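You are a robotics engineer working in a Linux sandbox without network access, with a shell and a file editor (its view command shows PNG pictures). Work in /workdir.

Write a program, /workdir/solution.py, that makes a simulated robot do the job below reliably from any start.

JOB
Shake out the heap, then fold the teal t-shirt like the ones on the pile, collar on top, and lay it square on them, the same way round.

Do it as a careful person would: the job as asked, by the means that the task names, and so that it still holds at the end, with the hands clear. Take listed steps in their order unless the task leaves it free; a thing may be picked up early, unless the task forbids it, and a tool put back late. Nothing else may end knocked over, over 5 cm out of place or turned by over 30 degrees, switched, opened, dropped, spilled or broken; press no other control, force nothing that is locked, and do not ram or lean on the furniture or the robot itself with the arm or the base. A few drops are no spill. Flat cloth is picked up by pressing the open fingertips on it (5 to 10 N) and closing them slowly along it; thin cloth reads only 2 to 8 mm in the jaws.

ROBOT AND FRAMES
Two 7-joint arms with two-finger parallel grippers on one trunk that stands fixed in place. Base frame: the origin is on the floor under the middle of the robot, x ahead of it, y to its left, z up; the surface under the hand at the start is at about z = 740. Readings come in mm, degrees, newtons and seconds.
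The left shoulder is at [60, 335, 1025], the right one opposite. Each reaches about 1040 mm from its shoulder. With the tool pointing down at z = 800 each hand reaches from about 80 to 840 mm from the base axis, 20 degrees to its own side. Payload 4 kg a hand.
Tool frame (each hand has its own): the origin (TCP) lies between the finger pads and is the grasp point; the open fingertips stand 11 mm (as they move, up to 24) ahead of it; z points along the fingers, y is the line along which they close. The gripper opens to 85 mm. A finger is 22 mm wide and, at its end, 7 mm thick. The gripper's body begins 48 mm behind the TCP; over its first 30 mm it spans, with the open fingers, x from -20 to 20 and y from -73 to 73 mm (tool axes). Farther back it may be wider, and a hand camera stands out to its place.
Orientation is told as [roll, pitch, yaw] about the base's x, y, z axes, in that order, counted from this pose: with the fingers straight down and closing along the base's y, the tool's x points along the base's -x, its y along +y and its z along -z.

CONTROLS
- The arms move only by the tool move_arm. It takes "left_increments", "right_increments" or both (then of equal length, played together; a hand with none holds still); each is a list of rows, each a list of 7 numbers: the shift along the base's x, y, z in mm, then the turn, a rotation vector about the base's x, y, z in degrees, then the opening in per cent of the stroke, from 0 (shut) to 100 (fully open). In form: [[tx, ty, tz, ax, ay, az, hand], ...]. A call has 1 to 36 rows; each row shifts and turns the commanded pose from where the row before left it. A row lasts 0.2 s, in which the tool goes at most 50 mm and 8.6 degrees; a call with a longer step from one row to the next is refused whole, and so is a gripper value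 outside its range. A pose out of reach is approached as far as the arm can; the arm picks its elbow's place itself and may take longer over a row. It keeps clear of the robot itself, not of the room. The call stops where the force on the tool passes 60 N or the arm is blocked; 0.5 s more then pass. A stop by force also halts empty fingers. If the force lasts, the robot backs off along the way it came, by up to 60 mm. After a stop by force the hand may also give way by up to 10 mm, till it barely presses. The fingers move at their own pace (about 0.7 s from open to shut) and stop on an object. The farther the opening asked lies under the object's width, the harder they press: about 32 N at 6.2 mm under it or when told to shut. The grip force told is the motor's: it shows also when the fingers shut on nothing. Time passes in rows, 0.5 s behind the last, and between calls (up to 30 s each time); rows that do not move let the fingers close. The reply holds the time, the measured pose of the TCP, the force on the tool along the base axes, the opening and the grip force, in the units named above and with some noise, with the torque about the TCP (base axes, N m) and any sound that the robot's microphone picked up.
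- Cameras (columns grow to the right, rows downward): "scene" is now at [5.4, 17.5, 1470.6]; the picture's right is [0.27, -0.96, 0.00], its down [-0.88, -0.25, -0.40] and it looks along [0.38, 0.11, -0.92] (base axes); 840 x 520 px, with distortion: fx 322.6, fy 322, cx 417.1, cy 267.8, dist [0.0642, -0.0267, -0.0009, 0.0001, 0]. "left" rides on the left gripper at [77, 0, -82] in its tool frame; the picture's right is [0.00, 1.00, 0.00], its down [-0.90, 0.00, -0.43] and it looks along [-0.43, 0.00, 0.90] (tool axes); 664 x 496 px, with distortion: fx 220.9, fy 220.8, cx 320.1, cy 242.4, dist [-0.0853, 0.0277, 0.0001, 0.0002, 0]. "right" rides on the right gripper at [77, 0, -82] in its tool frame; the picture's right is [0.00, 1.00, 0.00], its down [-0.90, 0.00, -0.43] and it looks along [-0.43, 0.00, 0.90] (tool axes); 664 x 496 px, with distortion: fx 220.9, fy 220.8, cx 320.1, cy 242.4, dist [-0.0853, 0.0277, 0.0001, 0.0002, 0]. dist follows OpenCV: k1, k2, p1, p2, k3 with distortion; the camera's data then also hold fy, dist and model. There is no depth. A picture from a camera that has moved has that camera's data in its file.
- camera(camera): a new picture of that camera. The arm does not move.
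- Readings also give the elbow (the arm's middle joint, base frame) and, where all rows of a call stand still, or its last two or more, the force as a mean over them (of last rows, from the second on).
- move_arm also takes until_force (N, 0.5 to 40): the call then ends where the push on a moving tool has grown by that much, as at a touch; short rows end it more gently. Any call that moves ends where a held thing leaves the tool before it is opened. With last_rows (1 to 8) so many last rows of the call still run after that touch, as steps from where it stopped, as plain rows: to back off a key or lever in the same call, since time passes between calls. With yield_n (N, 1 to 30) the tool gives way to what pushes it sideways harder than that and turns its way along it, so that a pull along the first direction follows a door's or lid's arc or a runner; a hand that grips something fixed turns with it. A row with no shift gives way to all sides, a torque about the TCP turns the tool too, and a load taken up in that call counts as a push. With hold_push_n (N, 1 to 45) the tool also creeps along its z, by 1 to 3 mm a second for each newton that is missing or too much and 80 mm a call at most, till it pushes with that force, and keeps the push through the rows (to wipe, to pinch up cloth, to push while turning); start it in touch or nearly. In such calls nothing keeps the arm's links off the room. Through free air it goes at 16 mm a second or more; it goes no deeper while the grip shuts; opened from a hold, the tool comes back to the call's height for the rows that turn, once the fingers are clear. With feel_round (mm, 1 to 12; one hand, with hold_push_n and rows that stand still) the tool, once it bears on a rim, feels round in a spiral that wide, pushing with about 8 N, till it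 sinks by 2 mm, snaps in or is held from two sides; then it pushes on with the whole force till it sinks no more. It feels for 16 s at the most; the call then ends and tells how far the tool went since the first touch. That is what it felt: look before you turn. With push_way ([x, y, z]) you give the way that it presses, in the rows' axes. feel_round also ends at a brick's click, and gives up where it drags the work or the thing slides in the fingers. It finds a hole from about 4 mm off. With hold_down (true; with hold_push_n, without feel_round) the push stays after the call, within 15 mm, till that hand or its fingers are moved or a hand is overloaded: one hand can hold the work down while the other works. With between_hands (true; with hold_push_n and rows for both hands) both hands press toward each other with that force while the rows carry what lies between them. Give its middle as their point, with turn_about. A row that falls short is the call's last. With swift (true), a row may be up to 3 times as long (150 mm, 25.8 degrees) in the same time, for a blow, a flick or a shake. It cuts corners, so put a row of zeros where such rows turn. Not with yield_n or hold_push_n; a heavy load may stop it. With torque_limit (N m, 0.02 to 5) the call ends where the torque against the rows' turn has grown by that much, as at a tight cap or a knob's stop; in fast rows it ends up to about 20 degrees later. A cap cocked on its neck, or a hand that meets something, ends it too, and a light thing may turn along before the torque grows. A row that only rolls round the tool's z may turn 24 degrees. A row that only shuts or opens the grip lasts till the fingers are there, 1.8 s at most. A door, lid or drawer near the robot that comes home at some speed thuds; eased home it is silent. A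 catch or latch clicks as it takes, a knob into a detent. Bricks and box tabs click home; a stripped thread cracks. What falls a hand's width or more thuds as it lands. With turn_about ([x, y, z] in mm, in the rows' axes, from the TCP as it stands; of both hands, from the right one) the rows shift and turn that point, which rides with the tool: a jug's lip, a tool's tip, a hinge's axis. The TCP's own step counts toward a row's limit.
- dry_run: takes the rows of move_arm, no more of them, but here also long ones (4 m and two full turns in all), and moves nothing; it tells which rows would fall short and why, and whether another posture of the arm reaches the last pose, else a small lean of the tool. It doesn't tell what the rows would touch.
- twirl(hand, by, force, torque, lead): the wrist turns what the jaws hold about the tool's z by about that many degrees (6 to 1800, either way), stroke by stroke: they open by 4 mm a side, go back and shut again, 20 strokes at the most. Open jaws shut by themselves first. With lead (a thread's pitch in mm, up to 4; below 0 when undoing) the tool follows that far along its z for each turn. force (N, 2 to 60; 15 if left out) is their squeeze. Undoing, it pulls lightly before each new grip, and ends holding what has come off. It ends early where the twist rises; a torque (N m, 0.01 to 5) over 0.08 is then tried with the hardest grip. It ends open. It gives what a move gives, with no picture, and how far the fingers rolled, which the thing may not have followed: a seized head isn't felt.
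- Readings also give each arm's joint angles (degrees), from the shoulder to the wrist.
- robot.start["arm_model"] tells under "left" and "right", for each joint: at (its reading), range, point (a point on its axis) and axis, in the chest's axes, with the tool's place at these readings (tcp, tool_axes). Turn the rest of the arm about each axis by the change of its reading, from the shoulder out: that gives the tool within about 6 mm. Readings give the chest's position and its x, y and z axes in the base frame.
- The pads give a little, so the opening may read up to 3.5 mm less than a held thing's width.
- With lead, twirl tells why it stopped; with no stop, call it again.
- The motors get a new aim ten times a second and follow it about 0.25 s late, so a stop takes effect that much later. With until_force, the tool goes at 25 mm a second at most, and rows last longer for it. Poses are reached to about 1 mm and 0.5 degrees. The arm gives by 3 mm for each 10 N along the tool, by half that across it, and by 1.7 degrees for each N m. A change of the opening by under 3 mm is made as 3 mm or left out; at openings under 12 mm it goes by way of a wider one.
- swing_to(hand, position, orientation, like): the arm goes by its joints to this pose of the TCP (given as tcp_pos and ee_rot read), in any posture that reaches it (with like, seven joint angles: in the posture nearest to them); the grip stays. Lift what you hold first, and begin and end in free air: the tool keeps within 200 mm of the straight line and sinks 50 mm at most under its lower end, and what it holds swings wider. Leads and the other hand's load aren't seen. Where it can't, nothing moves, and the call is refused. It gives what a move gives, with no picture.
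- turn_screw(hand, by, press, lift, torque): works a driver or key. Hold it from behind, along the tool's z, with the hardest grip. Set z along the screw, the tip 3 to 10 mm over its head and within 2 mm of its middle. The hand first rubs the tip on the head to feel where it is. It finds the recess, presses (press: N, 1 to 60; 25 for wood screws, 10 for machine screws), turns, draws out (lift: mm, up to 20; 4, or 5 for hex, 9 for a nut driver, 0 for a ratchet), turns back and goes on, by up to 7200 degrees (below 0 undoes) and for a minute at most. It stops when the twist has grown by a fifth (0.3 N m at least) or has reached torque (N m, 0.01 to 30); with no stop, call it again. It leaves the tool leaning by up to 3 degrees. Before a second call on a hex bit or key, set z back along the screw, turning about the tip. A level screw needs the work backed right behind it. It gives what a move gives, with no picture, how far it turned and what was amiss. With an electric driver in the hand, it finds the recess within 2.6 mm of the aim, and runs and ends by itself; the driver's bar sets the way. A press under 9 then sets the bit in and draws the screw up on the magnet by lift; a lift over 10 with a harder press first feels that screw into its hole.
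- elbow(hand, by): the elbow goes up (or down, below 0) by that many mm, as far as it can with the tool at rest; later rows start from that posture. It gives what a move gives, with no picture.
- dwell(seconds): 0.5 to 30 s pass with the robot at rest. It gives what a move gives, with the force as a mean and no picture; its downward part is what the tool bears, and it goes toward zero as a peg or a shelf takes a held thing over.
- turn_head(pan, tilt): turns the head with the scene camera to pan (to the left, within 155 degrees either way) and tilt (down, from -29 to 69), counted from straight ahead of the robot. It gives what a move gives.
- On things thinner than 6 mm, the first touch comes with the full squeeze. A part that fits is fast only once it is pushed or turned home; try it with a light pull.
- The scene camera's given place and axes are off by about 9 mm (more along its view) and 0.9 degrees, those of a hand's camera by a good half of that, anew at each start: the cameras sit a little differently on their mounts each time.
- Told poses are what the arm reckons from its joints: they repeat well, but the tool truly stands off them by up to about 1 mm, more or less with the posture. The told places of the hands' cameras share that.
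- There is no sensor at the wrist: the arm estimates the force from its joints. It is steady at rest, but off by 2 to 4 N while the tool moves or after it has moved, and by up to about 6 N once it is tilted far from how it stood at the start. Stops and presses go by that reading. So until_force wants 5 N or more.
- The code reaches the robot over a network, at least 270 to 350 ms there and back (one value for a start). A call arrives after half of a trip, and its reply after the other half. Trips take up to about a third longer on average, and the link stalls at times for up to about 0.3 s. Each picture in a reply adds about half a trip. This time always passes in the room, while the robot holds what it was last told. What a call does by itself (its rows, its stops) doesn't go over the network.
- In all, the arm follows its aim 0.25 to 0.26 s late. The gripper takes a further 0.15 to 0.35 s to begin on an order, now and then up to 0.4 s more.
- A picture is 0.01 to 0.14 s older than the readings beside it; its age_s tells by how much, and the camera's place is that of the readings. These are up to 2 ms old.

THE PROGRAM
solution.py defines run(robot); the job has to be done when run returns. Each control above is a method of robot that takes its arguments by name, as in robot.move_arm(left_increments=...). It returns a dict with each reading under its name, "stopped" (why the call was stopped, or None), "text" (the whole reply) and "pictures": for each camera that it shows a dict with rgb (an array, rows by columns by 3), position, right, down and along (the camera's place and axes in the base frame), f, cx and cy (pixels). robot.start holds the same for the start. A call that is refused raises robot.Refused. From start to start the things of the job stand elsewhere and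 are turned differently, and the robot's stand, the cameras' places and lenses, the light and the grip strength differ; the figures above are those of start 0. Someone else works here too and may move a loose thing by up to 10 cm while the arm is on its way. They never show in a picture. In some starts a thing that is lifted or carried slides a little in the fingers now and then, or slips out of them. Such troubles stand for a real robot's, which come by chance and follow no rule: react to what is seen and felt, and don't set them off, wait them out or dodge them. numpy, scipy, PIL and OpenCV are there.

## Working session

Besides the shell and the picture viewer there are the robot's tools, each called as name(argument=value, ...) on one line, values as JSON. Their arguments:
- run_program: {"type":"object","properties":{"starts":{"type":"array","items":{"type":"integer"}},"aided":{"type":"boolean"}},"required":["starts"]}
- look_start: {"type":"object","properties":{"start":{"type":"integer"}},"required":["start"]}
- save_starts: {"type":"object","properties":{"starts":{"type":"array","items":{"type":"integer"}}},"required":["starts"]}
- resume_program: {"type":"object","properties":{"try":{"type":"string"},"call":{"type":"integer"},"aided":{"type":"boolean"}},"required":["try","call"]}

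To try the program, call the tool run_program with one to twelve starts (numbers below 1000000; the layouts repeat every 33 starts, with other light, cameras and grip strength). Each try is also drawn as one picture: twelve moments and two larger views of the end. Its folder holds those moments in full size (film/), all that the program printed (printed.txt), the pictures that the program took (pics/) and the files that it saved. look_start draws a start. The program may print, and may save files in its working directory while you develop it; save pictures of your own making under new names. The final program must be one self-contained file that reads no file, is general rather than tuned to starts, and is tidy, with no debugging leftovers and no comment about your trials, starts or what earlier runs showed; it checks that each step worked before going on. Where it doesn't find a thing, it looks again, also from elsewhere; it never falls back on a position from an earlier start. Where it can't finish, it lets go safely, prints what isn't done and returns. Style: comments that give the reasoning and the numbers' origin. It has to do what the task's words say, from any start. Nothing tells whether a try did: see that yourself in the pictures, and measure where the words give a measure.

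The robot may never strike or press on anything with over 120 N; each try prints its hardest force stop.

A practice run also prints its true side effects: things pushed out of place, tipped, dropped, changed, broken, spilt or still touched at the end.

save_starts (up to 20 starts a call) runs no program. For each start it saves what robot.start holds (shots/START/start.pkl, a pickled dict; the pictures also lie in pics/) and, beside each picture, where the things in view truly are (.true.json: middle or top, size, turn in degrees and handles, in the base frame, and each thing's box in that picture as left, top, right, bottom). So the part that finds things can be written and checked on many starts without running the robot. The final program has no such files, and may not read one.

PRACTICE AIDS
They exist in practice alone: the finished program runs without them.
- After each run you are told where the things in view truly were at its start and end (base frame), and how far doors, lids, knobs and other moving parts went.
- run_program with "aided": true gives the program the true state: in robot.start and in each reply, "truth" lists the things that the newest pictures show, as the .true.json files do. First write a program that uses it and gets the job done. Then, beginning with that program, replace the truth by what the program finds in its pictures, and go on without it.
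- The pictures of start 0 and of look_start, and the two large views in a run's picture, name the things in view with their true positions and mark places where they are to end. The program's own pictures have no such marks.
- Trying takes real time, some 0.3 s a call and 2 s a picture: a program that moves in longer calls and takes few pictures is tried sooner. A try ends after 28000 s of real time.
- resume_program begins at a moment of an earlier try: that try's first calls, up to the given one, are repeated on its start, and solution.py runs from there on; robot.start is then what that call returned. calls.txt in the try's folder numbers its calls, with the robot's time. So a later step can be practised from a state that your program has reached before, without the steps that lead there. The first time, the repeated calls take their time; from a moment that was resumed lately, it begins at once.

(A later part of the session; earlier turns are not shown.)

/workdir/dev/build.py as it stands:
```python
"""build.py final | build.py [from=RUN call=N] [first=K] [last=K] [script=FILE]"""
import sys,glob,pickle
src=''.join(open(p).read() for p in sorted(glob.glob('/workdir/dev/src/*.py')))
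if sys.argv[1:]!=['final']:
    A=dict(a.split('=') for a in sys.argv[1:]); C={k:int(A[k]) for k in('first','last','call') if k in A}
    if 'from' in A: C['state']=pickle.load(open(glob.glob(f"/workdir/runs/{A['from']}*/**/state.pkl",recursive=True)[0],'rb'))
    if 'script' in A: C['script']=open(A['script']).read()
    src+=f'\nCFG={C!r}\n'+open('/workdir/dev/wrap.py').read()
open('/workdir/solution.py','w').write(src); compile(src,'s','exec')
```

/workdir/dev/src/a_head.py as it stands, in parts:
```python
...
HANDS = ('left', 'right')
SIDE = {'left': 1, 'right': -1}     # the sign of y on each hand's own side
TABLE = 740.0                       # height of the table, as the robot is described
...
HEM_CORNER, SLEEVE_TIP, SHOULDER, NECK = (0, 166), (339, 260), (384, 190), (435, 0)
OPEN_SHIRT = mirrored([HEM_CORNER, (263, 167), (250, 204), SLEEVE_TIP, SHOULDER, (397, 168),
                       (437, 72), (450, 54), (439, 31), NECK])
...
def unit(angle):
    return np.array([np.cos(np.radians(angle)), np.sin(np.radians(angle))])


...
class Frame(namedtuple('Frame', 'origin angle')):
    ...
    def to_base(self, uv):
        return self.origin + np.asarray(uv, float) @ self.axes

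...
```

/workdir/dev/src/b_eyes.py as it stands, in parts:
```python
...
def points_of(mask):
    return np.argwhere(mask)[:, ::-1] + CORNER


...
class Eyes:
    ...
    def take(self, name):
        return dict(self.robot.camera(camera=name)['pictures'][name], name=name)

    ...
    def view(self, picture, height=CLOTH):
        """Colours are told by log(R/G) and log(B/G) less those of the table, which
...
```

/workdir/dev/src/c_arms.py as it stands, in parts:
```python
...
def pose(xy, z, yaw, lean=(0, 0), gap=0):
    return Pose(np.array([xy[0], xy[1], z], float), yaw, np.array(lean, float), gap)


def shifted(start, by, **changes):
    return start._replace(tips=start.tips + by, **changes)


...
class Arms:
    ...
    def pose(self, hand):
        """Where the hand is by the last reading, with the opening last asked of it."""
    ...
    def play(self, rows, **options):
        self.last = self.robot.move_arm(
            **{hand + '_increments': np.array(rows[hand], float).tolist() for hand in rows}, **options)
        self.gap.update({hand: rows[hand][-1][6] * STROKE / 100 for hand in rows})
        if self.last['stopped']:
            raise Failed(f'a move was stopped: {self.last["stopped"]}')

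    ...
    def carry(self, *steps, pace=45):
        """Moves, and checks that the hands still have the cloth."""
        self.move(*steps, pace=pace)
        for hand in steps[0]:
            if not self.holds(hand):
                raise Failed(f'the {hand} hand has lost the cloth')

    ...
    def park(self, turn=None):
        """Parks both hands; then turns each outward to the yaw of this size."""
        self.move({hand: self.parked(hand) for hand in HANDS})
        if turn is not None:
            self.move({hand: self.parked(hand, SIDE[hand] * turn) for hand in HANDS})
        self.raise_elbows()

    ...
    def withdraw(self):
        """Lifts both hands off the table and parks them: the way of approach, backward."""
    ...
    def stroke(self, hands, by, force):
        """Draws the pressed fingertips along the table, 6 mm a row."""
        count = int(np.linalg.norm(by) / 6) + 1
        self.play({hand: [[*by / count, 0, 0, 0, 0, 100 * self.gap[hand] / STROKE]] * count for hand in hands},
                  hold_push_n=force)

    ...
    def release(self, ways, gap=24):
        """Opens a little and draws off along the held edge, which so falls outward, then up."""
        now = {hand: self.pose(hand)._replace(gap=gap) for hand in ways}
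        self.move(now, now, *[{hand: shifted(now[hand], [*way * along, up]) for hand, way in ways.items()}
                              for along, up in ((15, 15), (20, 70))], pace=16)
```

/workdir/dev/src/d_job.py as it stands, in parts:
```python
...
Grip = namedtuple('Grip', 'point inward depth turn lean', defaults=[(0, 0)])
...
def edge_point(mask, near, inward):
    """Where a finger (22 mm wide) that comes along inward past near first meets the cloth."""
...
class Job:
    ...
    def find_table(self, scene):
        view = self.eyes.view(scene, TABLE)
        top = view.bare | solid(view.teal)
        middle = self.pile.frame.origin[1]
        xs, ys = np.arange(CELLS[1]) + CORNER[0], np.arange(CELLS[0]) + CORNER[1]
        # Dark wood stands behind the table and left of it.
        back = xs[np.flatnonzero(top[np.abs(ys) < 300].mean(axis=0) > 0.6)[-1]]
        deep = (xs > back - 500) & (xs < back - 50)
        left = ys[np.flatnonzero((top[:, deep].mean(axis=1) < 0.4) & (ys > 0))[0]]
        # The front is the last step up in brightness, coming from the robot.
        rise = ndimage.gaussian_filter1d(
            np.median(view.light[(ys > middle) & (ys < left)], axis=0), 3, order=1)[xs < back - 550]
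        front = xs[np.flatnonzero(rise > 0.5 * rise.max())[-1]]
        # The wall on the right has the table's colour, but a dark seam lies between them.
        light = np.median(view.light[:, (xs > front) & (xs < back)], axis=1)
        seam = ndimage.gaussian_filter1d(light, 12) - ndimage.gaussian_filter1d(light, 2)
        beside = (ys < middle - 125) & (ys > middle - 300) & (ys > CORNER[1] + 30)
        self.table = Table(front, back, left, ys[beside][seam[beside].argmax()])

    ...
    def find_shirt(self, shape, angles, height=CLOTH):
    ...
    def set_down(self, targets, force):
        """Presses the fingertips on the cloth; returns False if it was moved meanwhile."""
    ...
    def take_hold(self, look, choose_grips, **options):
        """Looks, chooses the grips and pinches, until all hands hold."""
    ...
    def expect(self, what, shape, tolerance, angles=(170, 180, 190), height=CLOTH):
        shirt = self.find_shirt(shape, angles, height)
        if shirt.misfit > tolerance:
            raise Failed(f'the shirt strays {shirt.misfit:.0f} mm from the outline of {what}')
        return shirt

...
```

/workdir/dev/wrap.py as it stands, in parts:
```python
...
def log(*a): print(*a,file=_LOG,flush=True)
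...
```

```bash
cd /workdir/dev; cat ov.py; cat kin.py; cat off.py; ls /workdir/runs | tail -20; ls /workdir/runs/023*/pics
```

```text
"""ov.py SPEC ... ; SPEC = run:pic[:mode]  (pic -1 = last scene picture) mode t=table p=pile r=raw"""
exec(open('/workdir/dev/off.py').read())
ims=[];W,H=(600,470)
for a in sys.argv[1:]:
    run,n,*m=a.split(':'); m=m[0] if m else 't'; src=run
    E,S=eyes_of(run)
    if int(n)<0: n=os.path.basename(sorted(glob.glob(f"/workdir/runs/{run}*/pics/*_{'right' if m=='p' else 'scene'}.png"))[int(n)])[:3]
    c=pic(run,n)
    if m=='r': im=cv2.resize(c['rgb'][...,::-1] if c['name']!='scene' else c['rgb'][20:460,140:700,::-1],(W,H))
    elif m=='p':
        F=Frame(np.array(S['pile'][0]),S['pile'][1]); im,mp=patch(E.top_view(c,792),F,-H*.3,H*.3,-W*.3,W*.3,.6); cv2.polylines(im,[mp(FOLDED_SHIRT)],True,(0,0,255),1)
    else:
        k=solid(E.view(c).teal); y=points_of(k)[:,1].mean() if k.any() else 0; s={'t':1.1,'w':1.6}[m]
        im,mp=patch(E.top_view(c,744),Frame(np.array([490,round(y)]),0),-H*s/2,H*s/2,-W*s/2,W*s/2,s)
        for x in range(300,800,100): cv2.putText(im,str(x),(0,int(mp([[x-490,0]])[0,1])+4),0,.4,(0,0,255))
    im=(255*(im[:H,:W]/255.)**.8).astype('u1'); cv2.putText(im,f'{run} #{n}',(35,H-8),0,.55,(255,255,255),2); ims.append(cv2.resize(im,(W,H)))
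n=2 if len(ims) in(2,4) else min(3,len(ims))
while len(ims)%n: ims.append(ims[0]*0)
cv2.imwrite('/workdir/dev/s.jpg',np.vstack([np.hstack(ims[i:i+n]) for i in range(0,len(ims),n)]),[1,88])
import pickle,numpy as np
from scipy.spatial.transform import Rotation as Rot
D=pickle.load(open('/workdir/shots/0/start.pkl','rb')); M=D['arm_model']; CH=np.array([0,0,1024.8])
def fk(h,q):
    m=M[h]; P=np.array(m['point']+[m['tcp']],float); A=np.array(m['axis'],float); T=np.array(m['tool_axes'])
    for k in range(7):
        R=Rot.from_rotvec(A[k]/np.linalg.norm(A[k])*(q[k]-m['at'][k]),degrees=True)
        P[k+1:]=P[k]+R.apply(P[k+1:]-P[k]); A[k+1:]=R.apply(A[k+1:]) if k<6 else A[k+1:]; T=R.apply(T)
    return (P+CH)[[1,3,5,7]]
def seg(a,b,n=25): return np.linspace(a,b,n)
def clear(L,R):
    best=(1e9,)
    for i in range(3):
        for k in range(3):
            d=np.linalg.norm(seg(L[i],L[i+1])[:,None]-seg(R[k],R[k+1])[None],axis=2).min()
            best=min(best,(round(d),'ufh'[i]+'ufh'[k]))
    return best
def chain(h,tips,lean=(0,0),sw=0):
    s=np.array([60,335 if h=='left' else -335,1025.]); z=Rot.from_rotvec([lean[1],-lean[0],0],degrees=True).apply([0,0,1.])
    w=np.array(tips)+331.5*z; d=np.linalg.norm(w-s); e=(w-s)/d; a=(420.8**2-314.4**2+d*d)/(2*d); r=np.sqrt(max(420.8**2-a*a,0))
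    up=np.array([0,0,1])-e*e[2]; up/=np.linalg.norm(up); out=np.cross(up,e)*(1 if h=='left' else -1)
    return np.array([s,s+a*e+r*(up*np.cos(np.radians(sw))+out*np.sin(np.radians(sw))),w,np.array(tips)+22*z])
import pickle,json,glob,time,sys,os
exec(''.join(open(p).read() for p in sorted(glob.glob('/workdir/dev/src/*.py'))))
def eyes_of(run):
    S=pickle.load(open(glob.glob(f'/workdir/runs/{run}*/state.pkl')[0],'rb')); E=Eyes(None); E.error={k:np.array(v) for k,v in S['error'].items()}; E.tint=S['tint']; return E,S
def pic(run,n):
    p=glob.glob(f'/workdir/runs/{run}*/pics/{int(n):03d}_*.png')[0]; c=json.load(open(p[:-4]+'.json')); c['rgb']=cv2.cvtColor(cv2.imread(p),cv2.COLOR_BGR2RGB); c['name']=p[:-4].split('_')[-1]; return c
def patch(top,frame,u0,u1,v0,v1,s=1.):
    """top view resampled in a frame: u up, v left; returns BGR image and a mapper"""
    U,V=np.meshgrid(np.arange(u1,u0,-s),np.arange(v1,v0,-s),indexing='ij'); P=frame.to_base(np.stack([U,V],-1))-CORNER
    im=cv2.remap(top,P[...,0].astype('f4'),P[...,1].astype('f4'),cv2.INTER_CUBIC)
    return np.ascontiguousarray(np.clip(im[...,::-1],0,255).astype('u1')),(lambda uv:np.round(np.c_[(v1-np.array(uv)[:,1])/s,(u1-np.array(uv)[:,0])/s]).astype(np.int32))
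012_start0
013_start0
014_start0
018_start21
018_start25
018_start3
018_start30
019_start21
019_start25
019_start3
020_start1
020_start21
020_start25
020_start30
021_start1
021_start21
021_start25
021_start30
022_start30
023_start30
061_scene.json
061_scene.png
063_scene.json
063_scene.png
065_scene.json
065_scene.png
073_scene.json
073_scene.png
```

View /workdir/start0/pics/000_scene.png

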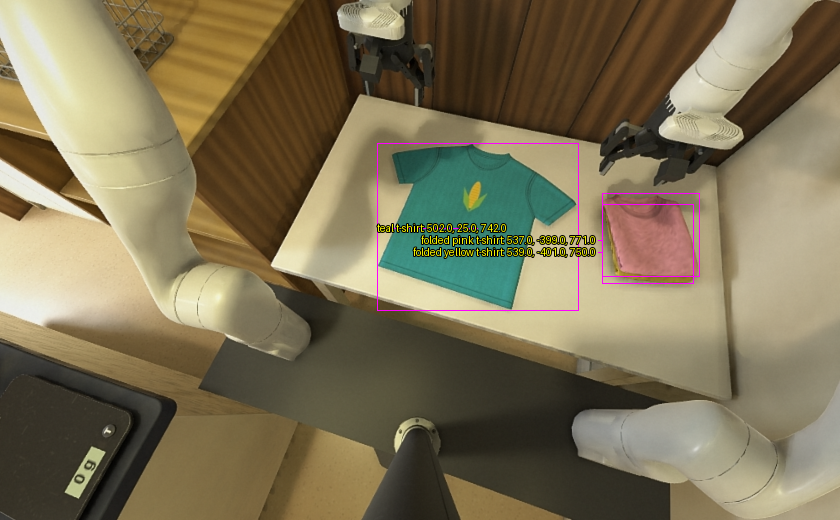

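```bash
cd /workdir/dev; python3 ov.py 023:61:r 023:63:r 023:65:r 023:73; cat /workdir/runs/023*/log.txt | cut -c1-220
```

```text
pile [378, -338] a-2.3 top775 w180 table [205, 827, 457, -589] 
#46 92s 29r move_arm move<carry<<module>   
    l p[642, 237, 1061] r[-25, -13, 65] f[1, -3, -2] gap4.3 gf2 j[-2, 22, -20, 85, 20, 48, 93] el[212, 341, 1417] 
    r p[641, -132, 1061] r[25, -13, -64] f[2, 0, 0] gap2.0 gf28 j[24, 24, -1, 79, 15, 52, 87] el[221, -264, 1408]
#47 0s 32r camera take<<module><run scene  [[763, 211, 742], [754, -113, 742], [666, -188, 1022], [687, 291, 1024]] neck [688, 54, 1026] c [673, 52, 909] top 1062.0 open 0.31
#48 96s 48r move_arm move<carry<<module>   
    l p[486, 237, 942] r[-7, -4, 62] f[-1, -2, -2] gap3.1 gf29 j[-4, 20, -23, 105, 14, 50, 93] el[204, 346, 1420] 
    r p[487, -131, 941] r[7, -4, -62] f[2, -1, 0] gap2.0 gf29 j[23, 23, -6, 98, 8, 52, 85] el[214, -270, 1412]
#49 0s 53r camera take<<module><run scene  [[753, 211, 742], [745, -113, 742], [507, -186, 900], [523, 294, 903]] neck [523, 55, 906] c [565, 53, 818] top 942.0 open 0.65
#50 99s 83r move_arm move<carry<<module>   
    l p[349, 238, 772] r[0, 0, 62] f[2, -2, 0] gap2.7 gf29 j[8, 32, -12, 133, 23, 17, 77] el[282, 304, 1381] 
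    r p[350, -131, 772] r[0, 0, -62] f[1, 0, 1] gap2.0 gf29 j[31, 34, -4, 124, 7, 22, 77] el[265, -213, 1373]
#51 0s 89r camera take<<module><run scene  [[703, 226, 742], [710, -100, 742], [387, -187, 754], [389, 285, 761]] neck [302, 56, 752] c [481, 58, 744] top 769.0 open 0.95
#52 102s 104r move_arm move<release<<module>   
    l p[343, 238, 842] r[0, 0, 62] f[-1, -1, -2] gap24.2 gf0 j[0, 21, -23, 130, 16, 32, 84] el[209, 337, 1418] 
    r p[343, -132, 842] r[0, 0, -62] f[1, 0, 0] gap24.2 gf0 j[29, 24, -8, 122, 5, 35, 78] el[211, -253, 1410]
#53 104s 105r move_arm move<withdraw<<module>   
    l p[344, 238, 842] r[0, 0, 62] f[-1, 0, -2] gap24.2 gf0 j[0, 21, -23, 130, 15, 32, 84] el[210, 337, 1418] 
    r p[343, -131, 842] r[0, 0, -62] f[1, 0, -1] gap24.2 gf0 j[29, 24, -8, 122, 5, 35, 78] el[211, -252, 1410]
#54 105s 106r move_arm move<withdraw<<module>   
    l p[343, 238, 942] r[0, 0, 62] f[0, -2, -2] gap24.2 gf0 j[-8, 8, -28, 120, 5, 52, 95] el[116, 344, 1442] 
    r p[344, -132, 943] r[0, 0, -62] f[2, -1, 0] gap24.2 gf0 j[26, 13, -10, 113, 2, 54, 80] el[145, -294, 1435]
#55 107s 109r move_arm move<park<withdraw   
    l p[501, 190, 1062] r[0, 0, 62] f[-1, -1, -2] gap35.9 gf0 j[0, 24, -27, 76, 10, 82, 92] el[226, 336, 1411] 
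    r p[501, -190, 1061] r[0, 0, -62] f[2, -2, -2] gap35.9 gf0 j[16, 21, -3, 77, 1, 82, 100] el[209, -294, 1417]
#56 108s 110r elbow raise_elbows<park<withdraw   
    l p[500, 191, 1062] r[0, 0, 62] f[-2, -1, -2] gap35.9 gf0 j[0, 24, -27, 77, 10, 82, 92] el[225, 336, 1412] 
    r p[500, -190, 1061] r[0, 0, -62] f[2, -1, -1] gap35.9 gf0 j[16, 21, -3, 77, 1, 82, 99] el[208, -294, 1417]
#57 109s 110r elbow raise_elbows<park<withdraw   
    l p[500, 190, 1062] r[0, 0, 62] f[-2, -1, -2] gap35.9 gf0 j[0, 24, -27, 77, 10, 82, 92] el[225, 336, 1412] 
    r p[500, -190, 1061] r[0, 0, -62] f[2, -1, -1] gap35.9 gf0 j[16, 21, -3, 77, 1, 82, 99] el[208, -294, 1417]
#58 0s 112r camera take<look<find_shirt scene  [[702, 226, 742], [710, -100, 742], [386, -186, 752], [364, 301, 751]] neck [300, 54, 742] c [480, 58, 743] top 767.0 open 0.98
   shirt [718, 65] -178.3 misfit 17 area 149933 up False
```

View /workdir/dev/s.jpg

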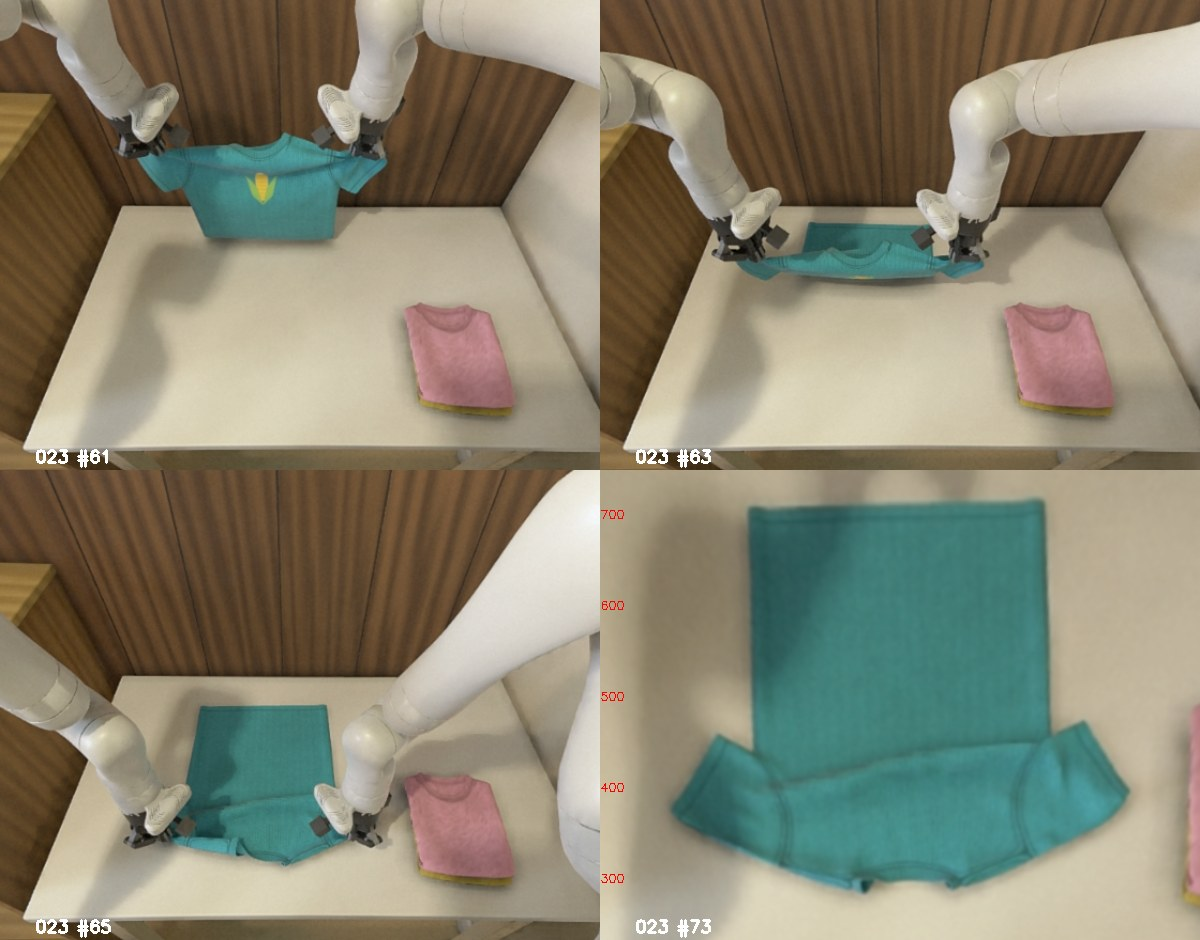

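```bash
cd /workdir/dev; for f in e1 e2 e3 e4 e5 e6; do echo "--- $f"; cut -c1-200 $f.py | head -30; done; ls /workdir/runs
```

```text
--- e1
def run(robot):
    A=Arms(robot)
    hem,u,v=shirt_frame(robot.start['truth'][0]); ang=np.degrees(np.arctan2(u[1],u[0]))
    robot.turn_head(pan=0,tilt=55)
    P={'left':hem+u*400+v*130,'right':hem+u*400-v*130}
    Y={'left':ang+90,'right':ang-90}
    A.go(**{h:[([*P[h],820],ori(Y[h]),45),([*P[h],775],None,None)] for h in HANDS}); A.log('above')
    A.shot('left')
    A.play({h:[[0,0,0,0,0,0,45]]*6 for h in HANDS},hold_push_n=7); A.log('pressed'); print(A.last['text'])
    A.play({h:[[0,0,0,0,0,0,g] for g in (40,35,30,25,20,15,10,5,0,0,0)] for h in HANDS},hold_push_n=7); A.log('shut'); print(A.last['text'])
    A.g={h:0 for h in HANDS}
    A.shot('left')
    A.go(step=20,**{h:[([*P[h],830],None,0)] for h in HANDS}); A.log('up')
    A.shot('left','scene')
    A.go(step=35,**{h:[([*(P[h]-u*100),1240],ori(Y[h],(50,0)),0)] for h in HANDS}); A.log('hang')
    robot.turn_head(pan=0,tilt=40)
    A.shot('left','scene')
--- e2
def run(robot):
    A=Arms(robot)
    Y={'left':90,'right':-90}; S={'left':1,'right':-1}; yc=30
    def at(x,z,lean,g=0): return {h:([x,yc+S[h]*130,z],ori(Y[h],(lean,0)),g) for h in HANDS}
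    def seq(*ws,**kw): return A.go(**{h:[w[h] for w in ws] for h in HANDS},**kw)
    seq(at(560,1250,55)); 
    A.play({h:[[40,0,-30,0,0,0,0],[-40,0,30,0,0,0,0]]*3+[[0]*7]*3 for h in HANDS}); A.log('shaken'); A.shot('scene')
    seq(at(750,1190,60),at(750,1160,60),step=25); A.log('far'); A.shot('scene')
    seq(at(720,1125,60),at(560,970,50),step=25); A.log('half'); A.shot('scene')
    robot.turn_head(pan=0,tilt=60)
    seq(at(370,800,30),at(310,778,30),step=25); A.log('down'); A.shot('scene','left')
    seq(at(310,778,30,30),at(310,778,30,30),at(285,800,30,30),at(270,860,30,30),step=20); A.log('released')
    A.go(left=[([330,330,1000],ori(90),45)],right=[([330,-330,1000],ori(-90),45)]); A.log('clear'); A.shot('scene')
--- e3
def run(robot):
    A=Arms(robot); V=190
    hem,u,v=shirt_frame(robot.start['truth'][0])
    robot.turn_head(pan=0,tilt=50)
    Y={'left':90,'right':-90}; S={'left':1,'right':-1}; yc=30
    e=28
    pinch(A,{h:(hem+u*381+v*V*S[h],-u*np.cos(np.radians(e))-v*S[h]*np.sin(np.radians(e)),Y[h],(0,0)) for h in HANDS})
    W=np.linalg.norm(A.p['left']-A.p['right'])/2
    def at(x,z,lean,g=0,w=W): return {h:([x,yc+S[h]*w,z],ori(Y[h]-S[h]*e,(lean,0)),g) for h in HANDS}
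    def seq(*ws,**kw): return A.go(**{h:[w[h] for w in ws] for h in HANDS},**kw)
    A.go(step=20,**{h:[(A.p[h]+[0,0,40],None,0)] for h in HANDS}); A.log('up')
    seq(at(560,1200,30)); A.log('hang'); A.shot('scene','left')
    A.play({h:[[30,0,-35,0,0,0,0],[-30,0,35,0,0,0,0]]*2+[[0]*7]*2 for h in HANDS}); A.log('shaken'); A.shot('scene')
    seq(at(765,1150,45),at(765,1115,45),at(735,1080,40),at(560,930,10),step=35); A.log('half'); A.shot('scene','left')
    seq(at(410,800,0),at(350,780,0),at(350,772,0),step=30); A.log('down'); A.shot('left')
    seq(at(350,772,0,30),at(350,772,0,30),at(345,800,0,30),at(345,860,0,30),step=20); A.log('released')
    A.go(left=[([400,330,1050],ori(0),45)],right=[([400,-330,1050],ori(0),45)]); A.log('clear'); A.shot('scene')
--- e4
def side(A,s,yc,vf,zend):
    t=A.shot('scene')['truth'][0]; c=np.array(t['own_corners'])[:,:2]
    hem=c[:2][np.argmax(s*c[:2,1])]; tip=c[2:][np.argmax(s*c[2:,1])]
    far,near=('left','right') if s>0 else ('right','left')
    n=np.array([0,-s]); 
    A.go(**{far:[([hem[0]-40,hem[1],900],ori(0),45)]})
    A.go(**{near:[([tip[0],tip[1],860],ori(0),45)]})
    if not pinch(A,{far:(hem+[-18,0],n,0,(0,0),22),near:(tip+[4,0],n,0,(0,0),28)}): return
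    yf=yc+s*vf; path={}
    for h in HANDS:
        p=A.p[h].copy(); rho=s*(p[1]-yf)
        path[h]=[([p[0],yf+s*rho*np.cos(f),769+(zend-769)*f/np.pi+0.75*rho*np.sin(f)],None,0) for f in np.radians(np.arange(15,181,15))]
    A.go(**{h:p[:6] for h,p in path.items()}); A.log('apex'); A.shot('scene',far)
    A.go(**{h:p[6:] for h,p in path.items()}); A.log('over'); A.shot(far,near)
    A.go(step=15,**{h:[(None,None,28),(None,None,28),(A.p[h]+[0,-s*15,15],None,28),(A.p[h]+[0,-s*20,70],None,28)] for h in HANDS}); A.log('released')
    A.go(**{near:[([400,-s*330,1000],ori(0),45)],far:[(A.p[far]+[0,0,100],ori(0),45)]})
    park(A)
def run(robot):
    A=Arms(robot)
    side(A,1,30,88,776)
    side(A,-1,30,88,780)
    A.shot('scene')
--- e5
def run(robot):
    A=Arms(robot); A.g={h:42 for h in HANDS}; elbows(A); A.log('elbows')
    S={'left':1,'right':-1}; yc=29
    A.go(**{h:[([560,yc+S[h]*160,950],None,None)] for h in HANDS})
    spin(A,left=270,right=-270); A.log('spun')
    A.go(**{h:[([680,yc+S[h]*65,850],ori(-90*S[h],(0,-S[h]*6)),None)] for h in HANDS}); A.log('near')
    if not pinch(A,{h:((701,yc+S[h]*54),(-1,0),-90*S[h],(0,-S[h]*6)) for h in HANDS},depth=24,w=40,z0=774): return
    A.shot('left')
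    x0=A.p['left'][0]; x1=305; rho=(x0-x1)/2
    def path(h,ds): return [([x0-d,A.p[h][1],769+14*d/2/rho+min(1.2*d,0.68*rho,1.0*(2*rho-d))],None,0) for d in ds]
    A.go(step=30,**{h:path(h,[20,0.57*rho,rho]) for h in HANDS}); A.log('apex'); A.shot('scene','left')
    A.go(step=30,**{h:path(h,[1.32*rho,2*rho]) for h in HANDS}); A.log('over'); A.shot('left')
    A.go(step=15,**{h:[(None,None,28),(None,None,28),(A.p[h]+[-15,0,15],None,28),(A.p[h]+[-20,0,70],None,28)] for h in HANDS}); A.log('released')
    A.go(**{h:[([400,yc+S[h]*260,1000],ori(-90*S[h]),None)] for h in HANDS}); A.log('away'); A.shot('scene','left')
--- e6
def run(robot):
    A=Arms(robot); A.g={h:42 for h in HANDS}
    spin(A,right=180); elbows(A); A.log('elbows')
    h='right'; yc=29
    A.go(right=[([495,yc,900],ori(-90),None)])
    if not pinch(A,{h:((494,yc),(-1,0),-90,(0,0))},depth=30,w=50,z0=782): return
    A.shot('right')
    a=14; u=unit(a); C=np.array([537,-399.])
    A.go(step=30,right=[(A.p[h]+[-10,0,40],None,0),([330,yc,960],None,0),([400,yc,1050],None,0)]); A.log('hang'); A.shot('scene','right')
    def at(s,z,g=0): return ([*(C+u*s),z],ori(a-90),g)
    A.go(step=35,right=[at(130,1050),at(130,1015)]); A.log('over'); A.shot('scene')
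    A.go(step=20,right=[at(110,985),at(30,915)]); A.log('half'); A.shot('right')
    A.go(step=20,right=[at(-60,830),at(-92,812)]); A.log('down'); A.shot('right')
    A.go(step=15,right=[at(-92,812,35),at(-92,812,35),at(-107,830,35),at(-112,900,35)]); A.log('released')
    A.go(right=[([*(C+u*60-[0,60]),1020],None,100)]); A.shot('right')
    A.go(right=[([400,-100,1100],None,100)]); A.shot('scene')
002_start1
004_start0
005_start0
006_start0
007_start0
007_start29
008_start0
009_start0
010_start0
011_start0
012_start0
013_start0
014_start0
018_start21
018_start25
018_start3
018_start30
019_start21
019_start25
019_start3
020_start1
020_start21
020_start25
020_start30
021_start1
021_start21
021_start25
021_start30
022_start30
023_start30
```

```bash
cd /workdir/runs; for r in 004_start0 005_start0 006_start0; do echo $r; ls $r/pics | grep scene.png | tr '\n' ' '; echo; done; cd /workdir/dev; python3 - <<'E'
import cv2,glob,numpy as np
fs=sorted(glob.glob('/workdir/runs/004_start0/pics/*scene.png'))[-1:]+sorted(glob.glob('/workdir/runs/005_start0/pics/*scene.png'))[-5:]
ims=[cv2.resize(cv2.imread(f)[40:440,170:670],(500,400)) for f in fs]
while len(ims)<6: ims.append(ims[0]*0)
cv2.imwrite('s.jpg',np.vstack([np.hstack(ims[:3]),np.hstack(ims[3:])]))
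print(fs)
E
```

```text
004_start0
000_scene.png 003_scene.png 
005_start0
000_scene.png 011_scene.png 016_scene.png 
006_start0
017_scene.png 020_scene.png 022_scene.png 024_scene.png 028_scene.png 033_scene.png 
['/workdir/runs/004_start0/pics/003_scene.png', '/workdir/runs/005_start0/pics/000_scene.png', '/workdir/runs/005_start0/pics/011_scene.png', '/workdir/runs/005_start0/pics/016_scene.png']
```

View /workdir/dev/s.jpg

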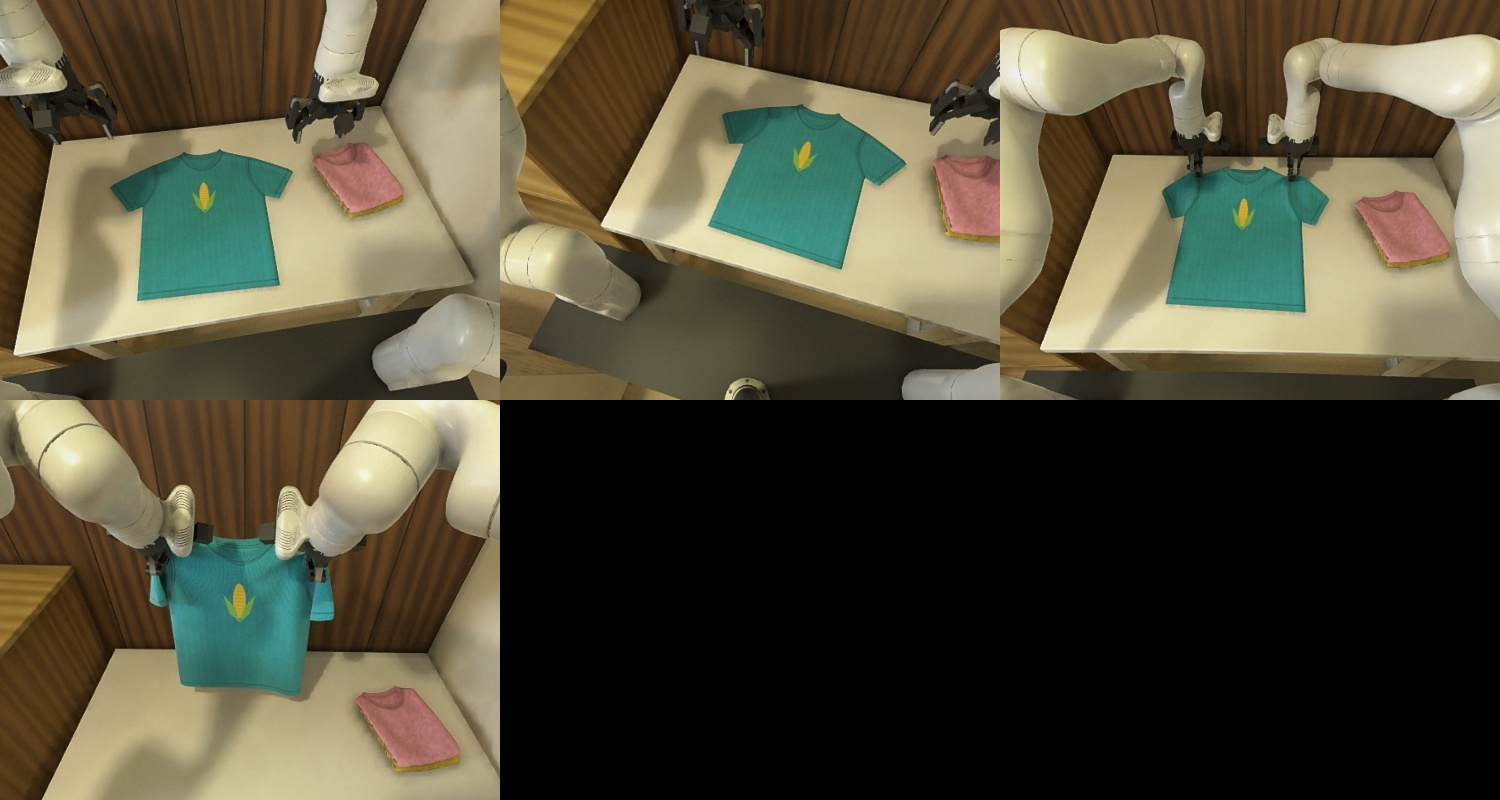

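```bash
cd /workdir/dev; python3 - <<'E'
p='src/d_job.py'; s=open(p).read()
s=s.replace("""        rise = ndimage.gaussian_filter1d(
            np.median(view.light[(ys > middle) & (ys < left)], axis=0), 3, order=1)[xs < back - 550]
        front = xs[np.flatnonzero(rise > 0.5 * rise.max())[-1]]
""","""        rise = ndimage.gaussian_filter1d(
            np.median(view.light[(ys > middle) & (ys < left)], axis=0), 3, order=1)[xs < back - 550]
        front = xs[np.flatnonzero(rise > min(0.025, 0.5 * rise.max()))[-1]] - 4
""")
open(p,'w').write(s)
E
cat > x2.py <<'E'
A=j.arms; slope=24; G=(402,156)
def shoulders(shirt):
    grips={}
    for hand in HANDS:
        side=SIDE[hand]*np.sign(unit(shirt.frame.angle)[0]); inward=-unit(shirt.frame.angle+side*slope)
        grips[hand]=Grip(edge_point(shirt.mask,shirt.frame.to_base(np.multiply(G,[1,side])),inward),inward,22,90)
    return grips
A.park(90)
j.take_hold(lambda:j.expect('an open shirt',OPEN_SHIRT,40,range(0,360,20)),shoulders)
held={h:A.pose(h) for h in HANDS}; half=np.linalg.norm(held['left'].tips-held['right'].tips)/2
span=SLEEVE_TIP[1]; middle=min(max(0,points_of(j.pile.mask)[:,1].max()+span+40),j.table.left-span-80)
def at(x,h,lean=0,w=2): return {k:pose((x,middle+SIDE[k]*(half+w)),TABLE+h,SIDE[k]*(90-slope),(lean,0)) for k in HANDS}
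A.carry({h:shifted(n,[0,0,40]) for h,n in held.items()},pace=21)
A.carry(at(570,450,30),*[at(600,420,30),at(570,450,30)]*2); j.eyes.take('scene')
A.carry(at(765,412,44),at(765,389,44),at(712,355,36),at(645,313,28),pace=30); j.eyes.take('scene')
A.carry(at(543,250,15),at(476,188,8),pace=30); j.eyes.take('scene')
A.carry(at(407,115,0),at(355,40,0),at(333,10,0),pace=25); j.eyes.take('scene')
A.release({k:np.array([-0.3,0]) for k in HANDS}); A.withdraw(); j.find_shirt(OPEN_SHIRT,[180])
E
cat > x3.py <<'E'
A=j.arms
def hem(shirt):
    inward=unit(shirt.frame.angle)
    return {h:Grip(edge_point(shirt.mask,shirt.frame.to_base([0,SIDE[h]*148]),inward),inward,22,90) for h in HANDS}
A.park(90)
j.take_hold(lambda:j.expect('an open shirt',OPEN_SHIRT,40,range(0,360,20)),hem)
held={h:A.pose(h) for h in HANDS}; half=np.linalg.norm(held['left'].tips-held['right'].tips)/2
span=SLEEVE_TIP[1]; middle=min(max(0,points_of(j.pile.mask)[:,1].max()+span+40),j.table.left-span-80)
def at(x,h,lean=0,w=2): return {k:pose((x,middle+SIDE[k]*(half+w)),TABLE+h,SIDE[k]*90,(lean,0)) for k in HANDS}
A.carry({h:shifted(n,[0,0,40]) for h,n in held.items()},pace=21)
A.carry(at(420,250,0),at(480,490,10),*[at(510,460,10),at(480,490,10)]*2); j.eyes.take('scene')
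A.carry(at(300,470,0),at(290,432,0),at(330,400,0),at(400,345,0),pace=30); j.eyes.take('scene')
A.carry(at(490,270,0),at(565,195,5),pace=30); j.eyes.take('scene')
A.carry(at(635,115,10),at(688,40,10),at(705,10,10),pace=25); j.eyes.take('scene')
A.release({k:np.array([0.6,0]) for k in HANDS}); A.withdraw(); j.find_shirt(OPEN_SHIRT,[180])
E
python3 build.py script=x2.py
```

```text
(no output)
```

run_program(starts=[30,1], aided=true)

```text
start 30: the program ran to its end; ended at 111 s after 59 calls; force stops 0; side effects: none; picture: runs/024_start30/film.png
truly, at the start (base frame, mm): teal t-shirt middle [491.0, 48.0, 742.0], its own corners (two of the hem, then the upper outer ends) [[281.0, 241.0, 742.0], [242.0, -90.0, 742.0], [575.0, -216.0, 743.0], [634.0, 285.0, 743.0]], the middle of its top edge [693.0, 24.0, 742.0], 100% lying open; folded pink t-shirt middle [377.0, -336.0, 771.0], turned -93.0 degrees; folded yellow t-shirt middle [375.0, -348.0, 750.0], turned -96.0 degrees
truly, at the end (base frame, mm): teal t-shirt middle [476.0, 52.0, 745.0], its own corners (two of the hem, then the upper outer ends) [[701.0, 218.0, 742.0], [703.0, -105.0, 742.0], [387.0, -184.0, 747.0], [382.0, 244.0, 741.0]], the middle of its top edge [285.0, 49.0, 742.0], 96% lying open; folded pink t-shirt middle [377.0, -336.0, 771.0], turned -93.0 degrees; folded yellow t-shirt middle [375.0, -348.0, 750.0], turned -96.0 degrees
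pile [377, -339] a-2.2 top774 w181 table [201, 827, 458, -589] true [377, -336, 771] -3.0
right elbow min y -336.0

start 1: the program ran to its end; ended at 106 s after 59 calls; force stops 0; side effects: none; picture: runs/024_start1/film.png
truly, at the start (base frame, mm): teal t-shirt middle [460.0, 59.0, 742.0], its own corners (two of the hem, then the upper outer ends) [[235.0, 234.0, 742.0], [223.0, -99.0, 742.0], [566.0, -198.0, 743.0], [584.0, 307.0, 743.0]], the middle of its top edge [663.0, 51.0, 742.0], 100% lying open; folded pink t-shirt middle [477.0, -346.0, 771.0], turned -111.0 degrees; folded yellow t-shirt middle [472.0, -350.0, 750.0], turned -113.0 degrees
truly, at the end (base frame, mm): teal t-shirt middle [482.0, 60.0, 745.0], its own corners (two of the hem, then the upper outer ends) [[713.0, 217.0, 744.0], [703.0, -106.0, 742.0], [386.0, -169.0, 746.0], [384.0, 253.0, 741.0]], the middle of its top edge [293.0, 66.0, 742.0], 96% lying open; folded pink t-shirt middle [477.0, -346.0, 771.0], turned -111.0 degrees; folded yellow t-shirt middle [472.0, -350.0, 750.0], turned -113.0 degrees
pile [477, -347] a-20.0 top775 w179 table [202, 829, 508, -539] true [477, -346, 771] -21.0
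right elbow min y -334.1
```

```bash
cd /workdir/dev; python3 build.py script=x3.py
```

```text
(no output)
```

run_program(starts=[30,1], aided=true)

```text
start 30: the program ran to its end; ended at 110 s after 59 calls; force stops 0; side effects: none; picture: runs/025_start30/film.png
truly, at the start (base frame, mm): teal t-shirt middle [491.0, 48.0, 742.0], its own corners (two of the hem, then the upper outer ends) [[281.0, 241.0, 742.0], [242.0, -90.0, 742.0], [575.0, -216.0, 743.0], [634.0, 285.0, 743.0]], the middle of its top edge [693.0, 24.0, 742.0], 100% lying open; folded pink t-shirt middle [377.0, -336.0, 771.0], turned -93.0 degrees; folded yellow t-shirt middle [375.0, -348.0, 750.0], turned -96.0 degrees
truly, at the end (base frame, mm): teal t-shirt middle [494.0, 59.0, 745.0], its own corners (two of the hem, then the upper outer ends) [[723.0, 212.0, 752.0], [708.0, -110.0, 752.0], [403.0, -153.0, 743.0], [357.0, 227.0, 755.0]], the middle of its top edge [290.0, 66.0, 747.0], 94% lying open; folded pink t-shirt middle [377.0, -336.0, 771.0], turned -93.0 degrees; folded yellow t-shirt middle [375.0, -348.0, 750.0], turned -96.0 degrees
pile [377, -338] a-2.2 top775 w180 table [201, 827, 457, -590] true [377, -336, 771] -3.0
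right elbow min y -335.8

start 1: the program ran to its end; ended at 79 s after 41 calls; force stops 0; side effects: none; picture: runs/025_start1/film.png
truly, at the start (base frame, mm): teal t-shirt middle [460.0, 59.0, 742.0], its own corners (two of the hem, then the upper outer ends) [[235.0, 234.0, 742.0], [223.0, -99.0, 742.0], [566.0, -198.0, 743.0], [584.0, 307.0, 743.0]], the middle of its top edge [663.0, 51.0, 742.0], 100% lying open; folded pink t-shirt middle [477.0, -346.0, 771.0], turned -111.0 degrees; folded yellow t-shirt middle [472.0, -350.0, 750.0], turned -113.0 degrees
truly, at the end (base frame, mm): teal t-shirt middle [460.0, 59.0, 742.0], its own corners (two of the hem, then the upper outer ends) [[235.0, 234.0, 742.0], [223.0, -99.0, 742.0], [566.0, -198.0, 743.0], [584.0, 307.0, 743.0]], the middle of its top edge [663.0, 51.0, 742.0], 100% lying open; folded yellow t-shirt middle [472.0, -350.0, 750.0], turned -113.0 degrees; folded pink t-shirt middle [477.0, -346.0, 771.0], turned -111.0 degrees
pile [477, -347] a-20.0 top775 w179 table [202, 829, 507, -539] true [477, -346, 771] -21.0
Not done: the left hand fell short of [238. 216. 747.]
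right elbow min y -330.0
```

```bash
cd /workdir/dev; python3 ov.py 024_start30:-5:r 024_start30:-3:r 024_start30:-1 024_start1:-1 025_start30:-5:r 025_start30:-1
```

```text
(no output)
```

View /workdir/dev/s.jpg

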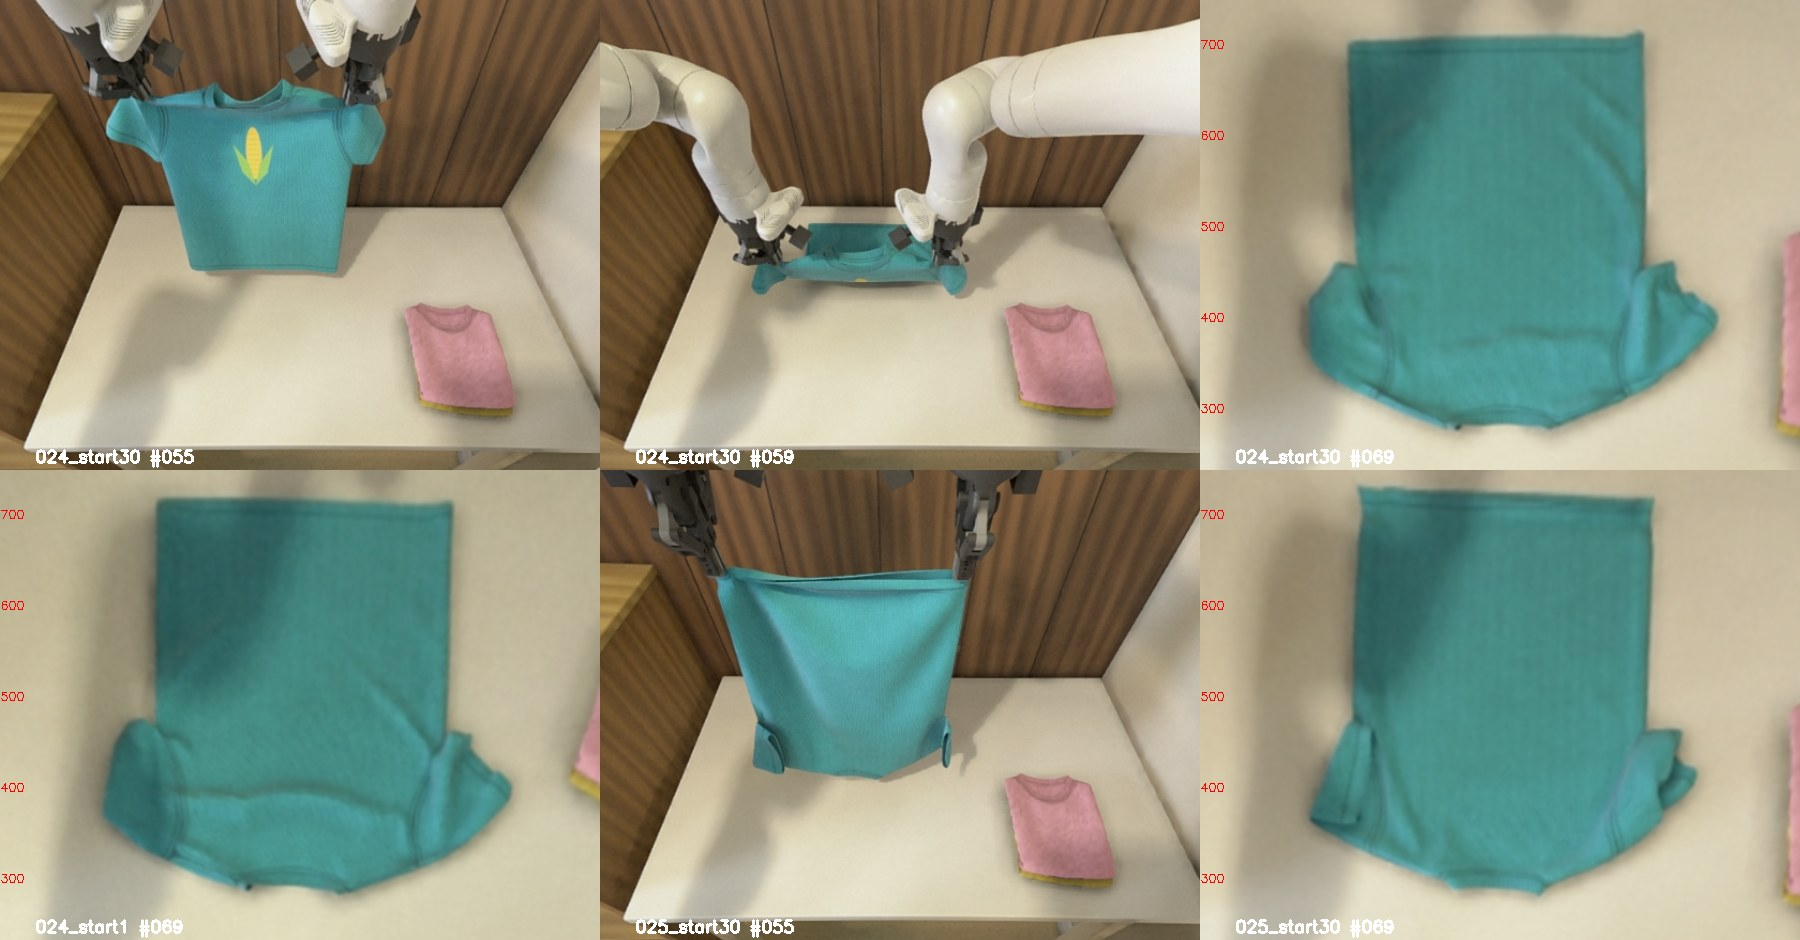

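```bash
cd /workdir/dev; cat > x4.py <<'E'
A=j.arms
A.park(180)
for near in HANDS:
    far='left' if near=='right' else 'right'
    shirt=j.find_shirt(OPEN_SHIRT,[170,180,190]); way=unit(shirt.frame.angle); F=shirt.frame
    e=edge_point(shirt.mask,F.to_base([420,-SIDE[near]*85]),-way); h=edge_point(shirt.mask,F.to_base([0,-SIDE[near]*85]),way)
    slack=432-(e-h)@way; log('slack',slack)
    T={near:pose(e-38*way,TABLE+9,SIDE[near]*180,gap=40),far:pose(F.to_base([60,SIDE[near]*15]),TABLE+9,SIDE[far]*180,(12,0),gap=60)}
    j.set_down(T,6)
    A.play({far:[[0]*6+[100*60/85]]*3},hold_push_n=12,hold_down=True)
    A.stroke([near],way*(slack+10),6); j.eyes.take(near); j.eyes.take('scene')
    A.stroke([near],way*40,6); j.eyes.take(near)
    A.withdraw()
j.find_shirt(OPEN_SHIRT,[180])
E
python3 build.py from=023_start30 call=58 script=x4.py
```

```text
(no output)
```

resume_program(try="023_start30", call=58, aided=true)

```text
start 30: the program ran to its end; ended at 137 s after 20 calls; force stops 0; side effects: none; picture: runs/026_start30/film.png
truly, at the start (base frame, mm): teal t-shirt middle [491.0, 48.0, 742.0], its own corners (two of the hem, then the upper outer ends) [[281.0, 241.0, 742.0], [242.0, -90.0, 742.0], [575.0, -216.0, 743.0], [634.0, 285.0, 743.0]], the middle of its top edge [693.0, 24.0, 742.0], 100% lying open; folded pink t-shirt middle [377.0, -336.0, 771.0], turned -93.0 degrees; folded yellow t-shirt middle [375.0, -348.0, 750.0], turned -96.0 degrees
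truly, at the end (base frame, mm): teal t-shirt middle [447.0, 61.0, 743.0], its own corners (two of the hem, then the upper outer ends) [[633.0, 235.0, 742.0], [687.0, -85.0, 746.0], [381.0, -175.0, 754.0], [317.0, 293.0, 744.0]], the middle of its top edge [257.0, 52.0, 742.0], 94% lying open
pile [378, -338] a-2.3 top775 w180 table [205, 827, 457, -589] 
Not done: a move was stopped: stopped in row 2 (right hand): the held thing left the tool; the commanded pose is now the measured one
right elbow min y -293.9
```

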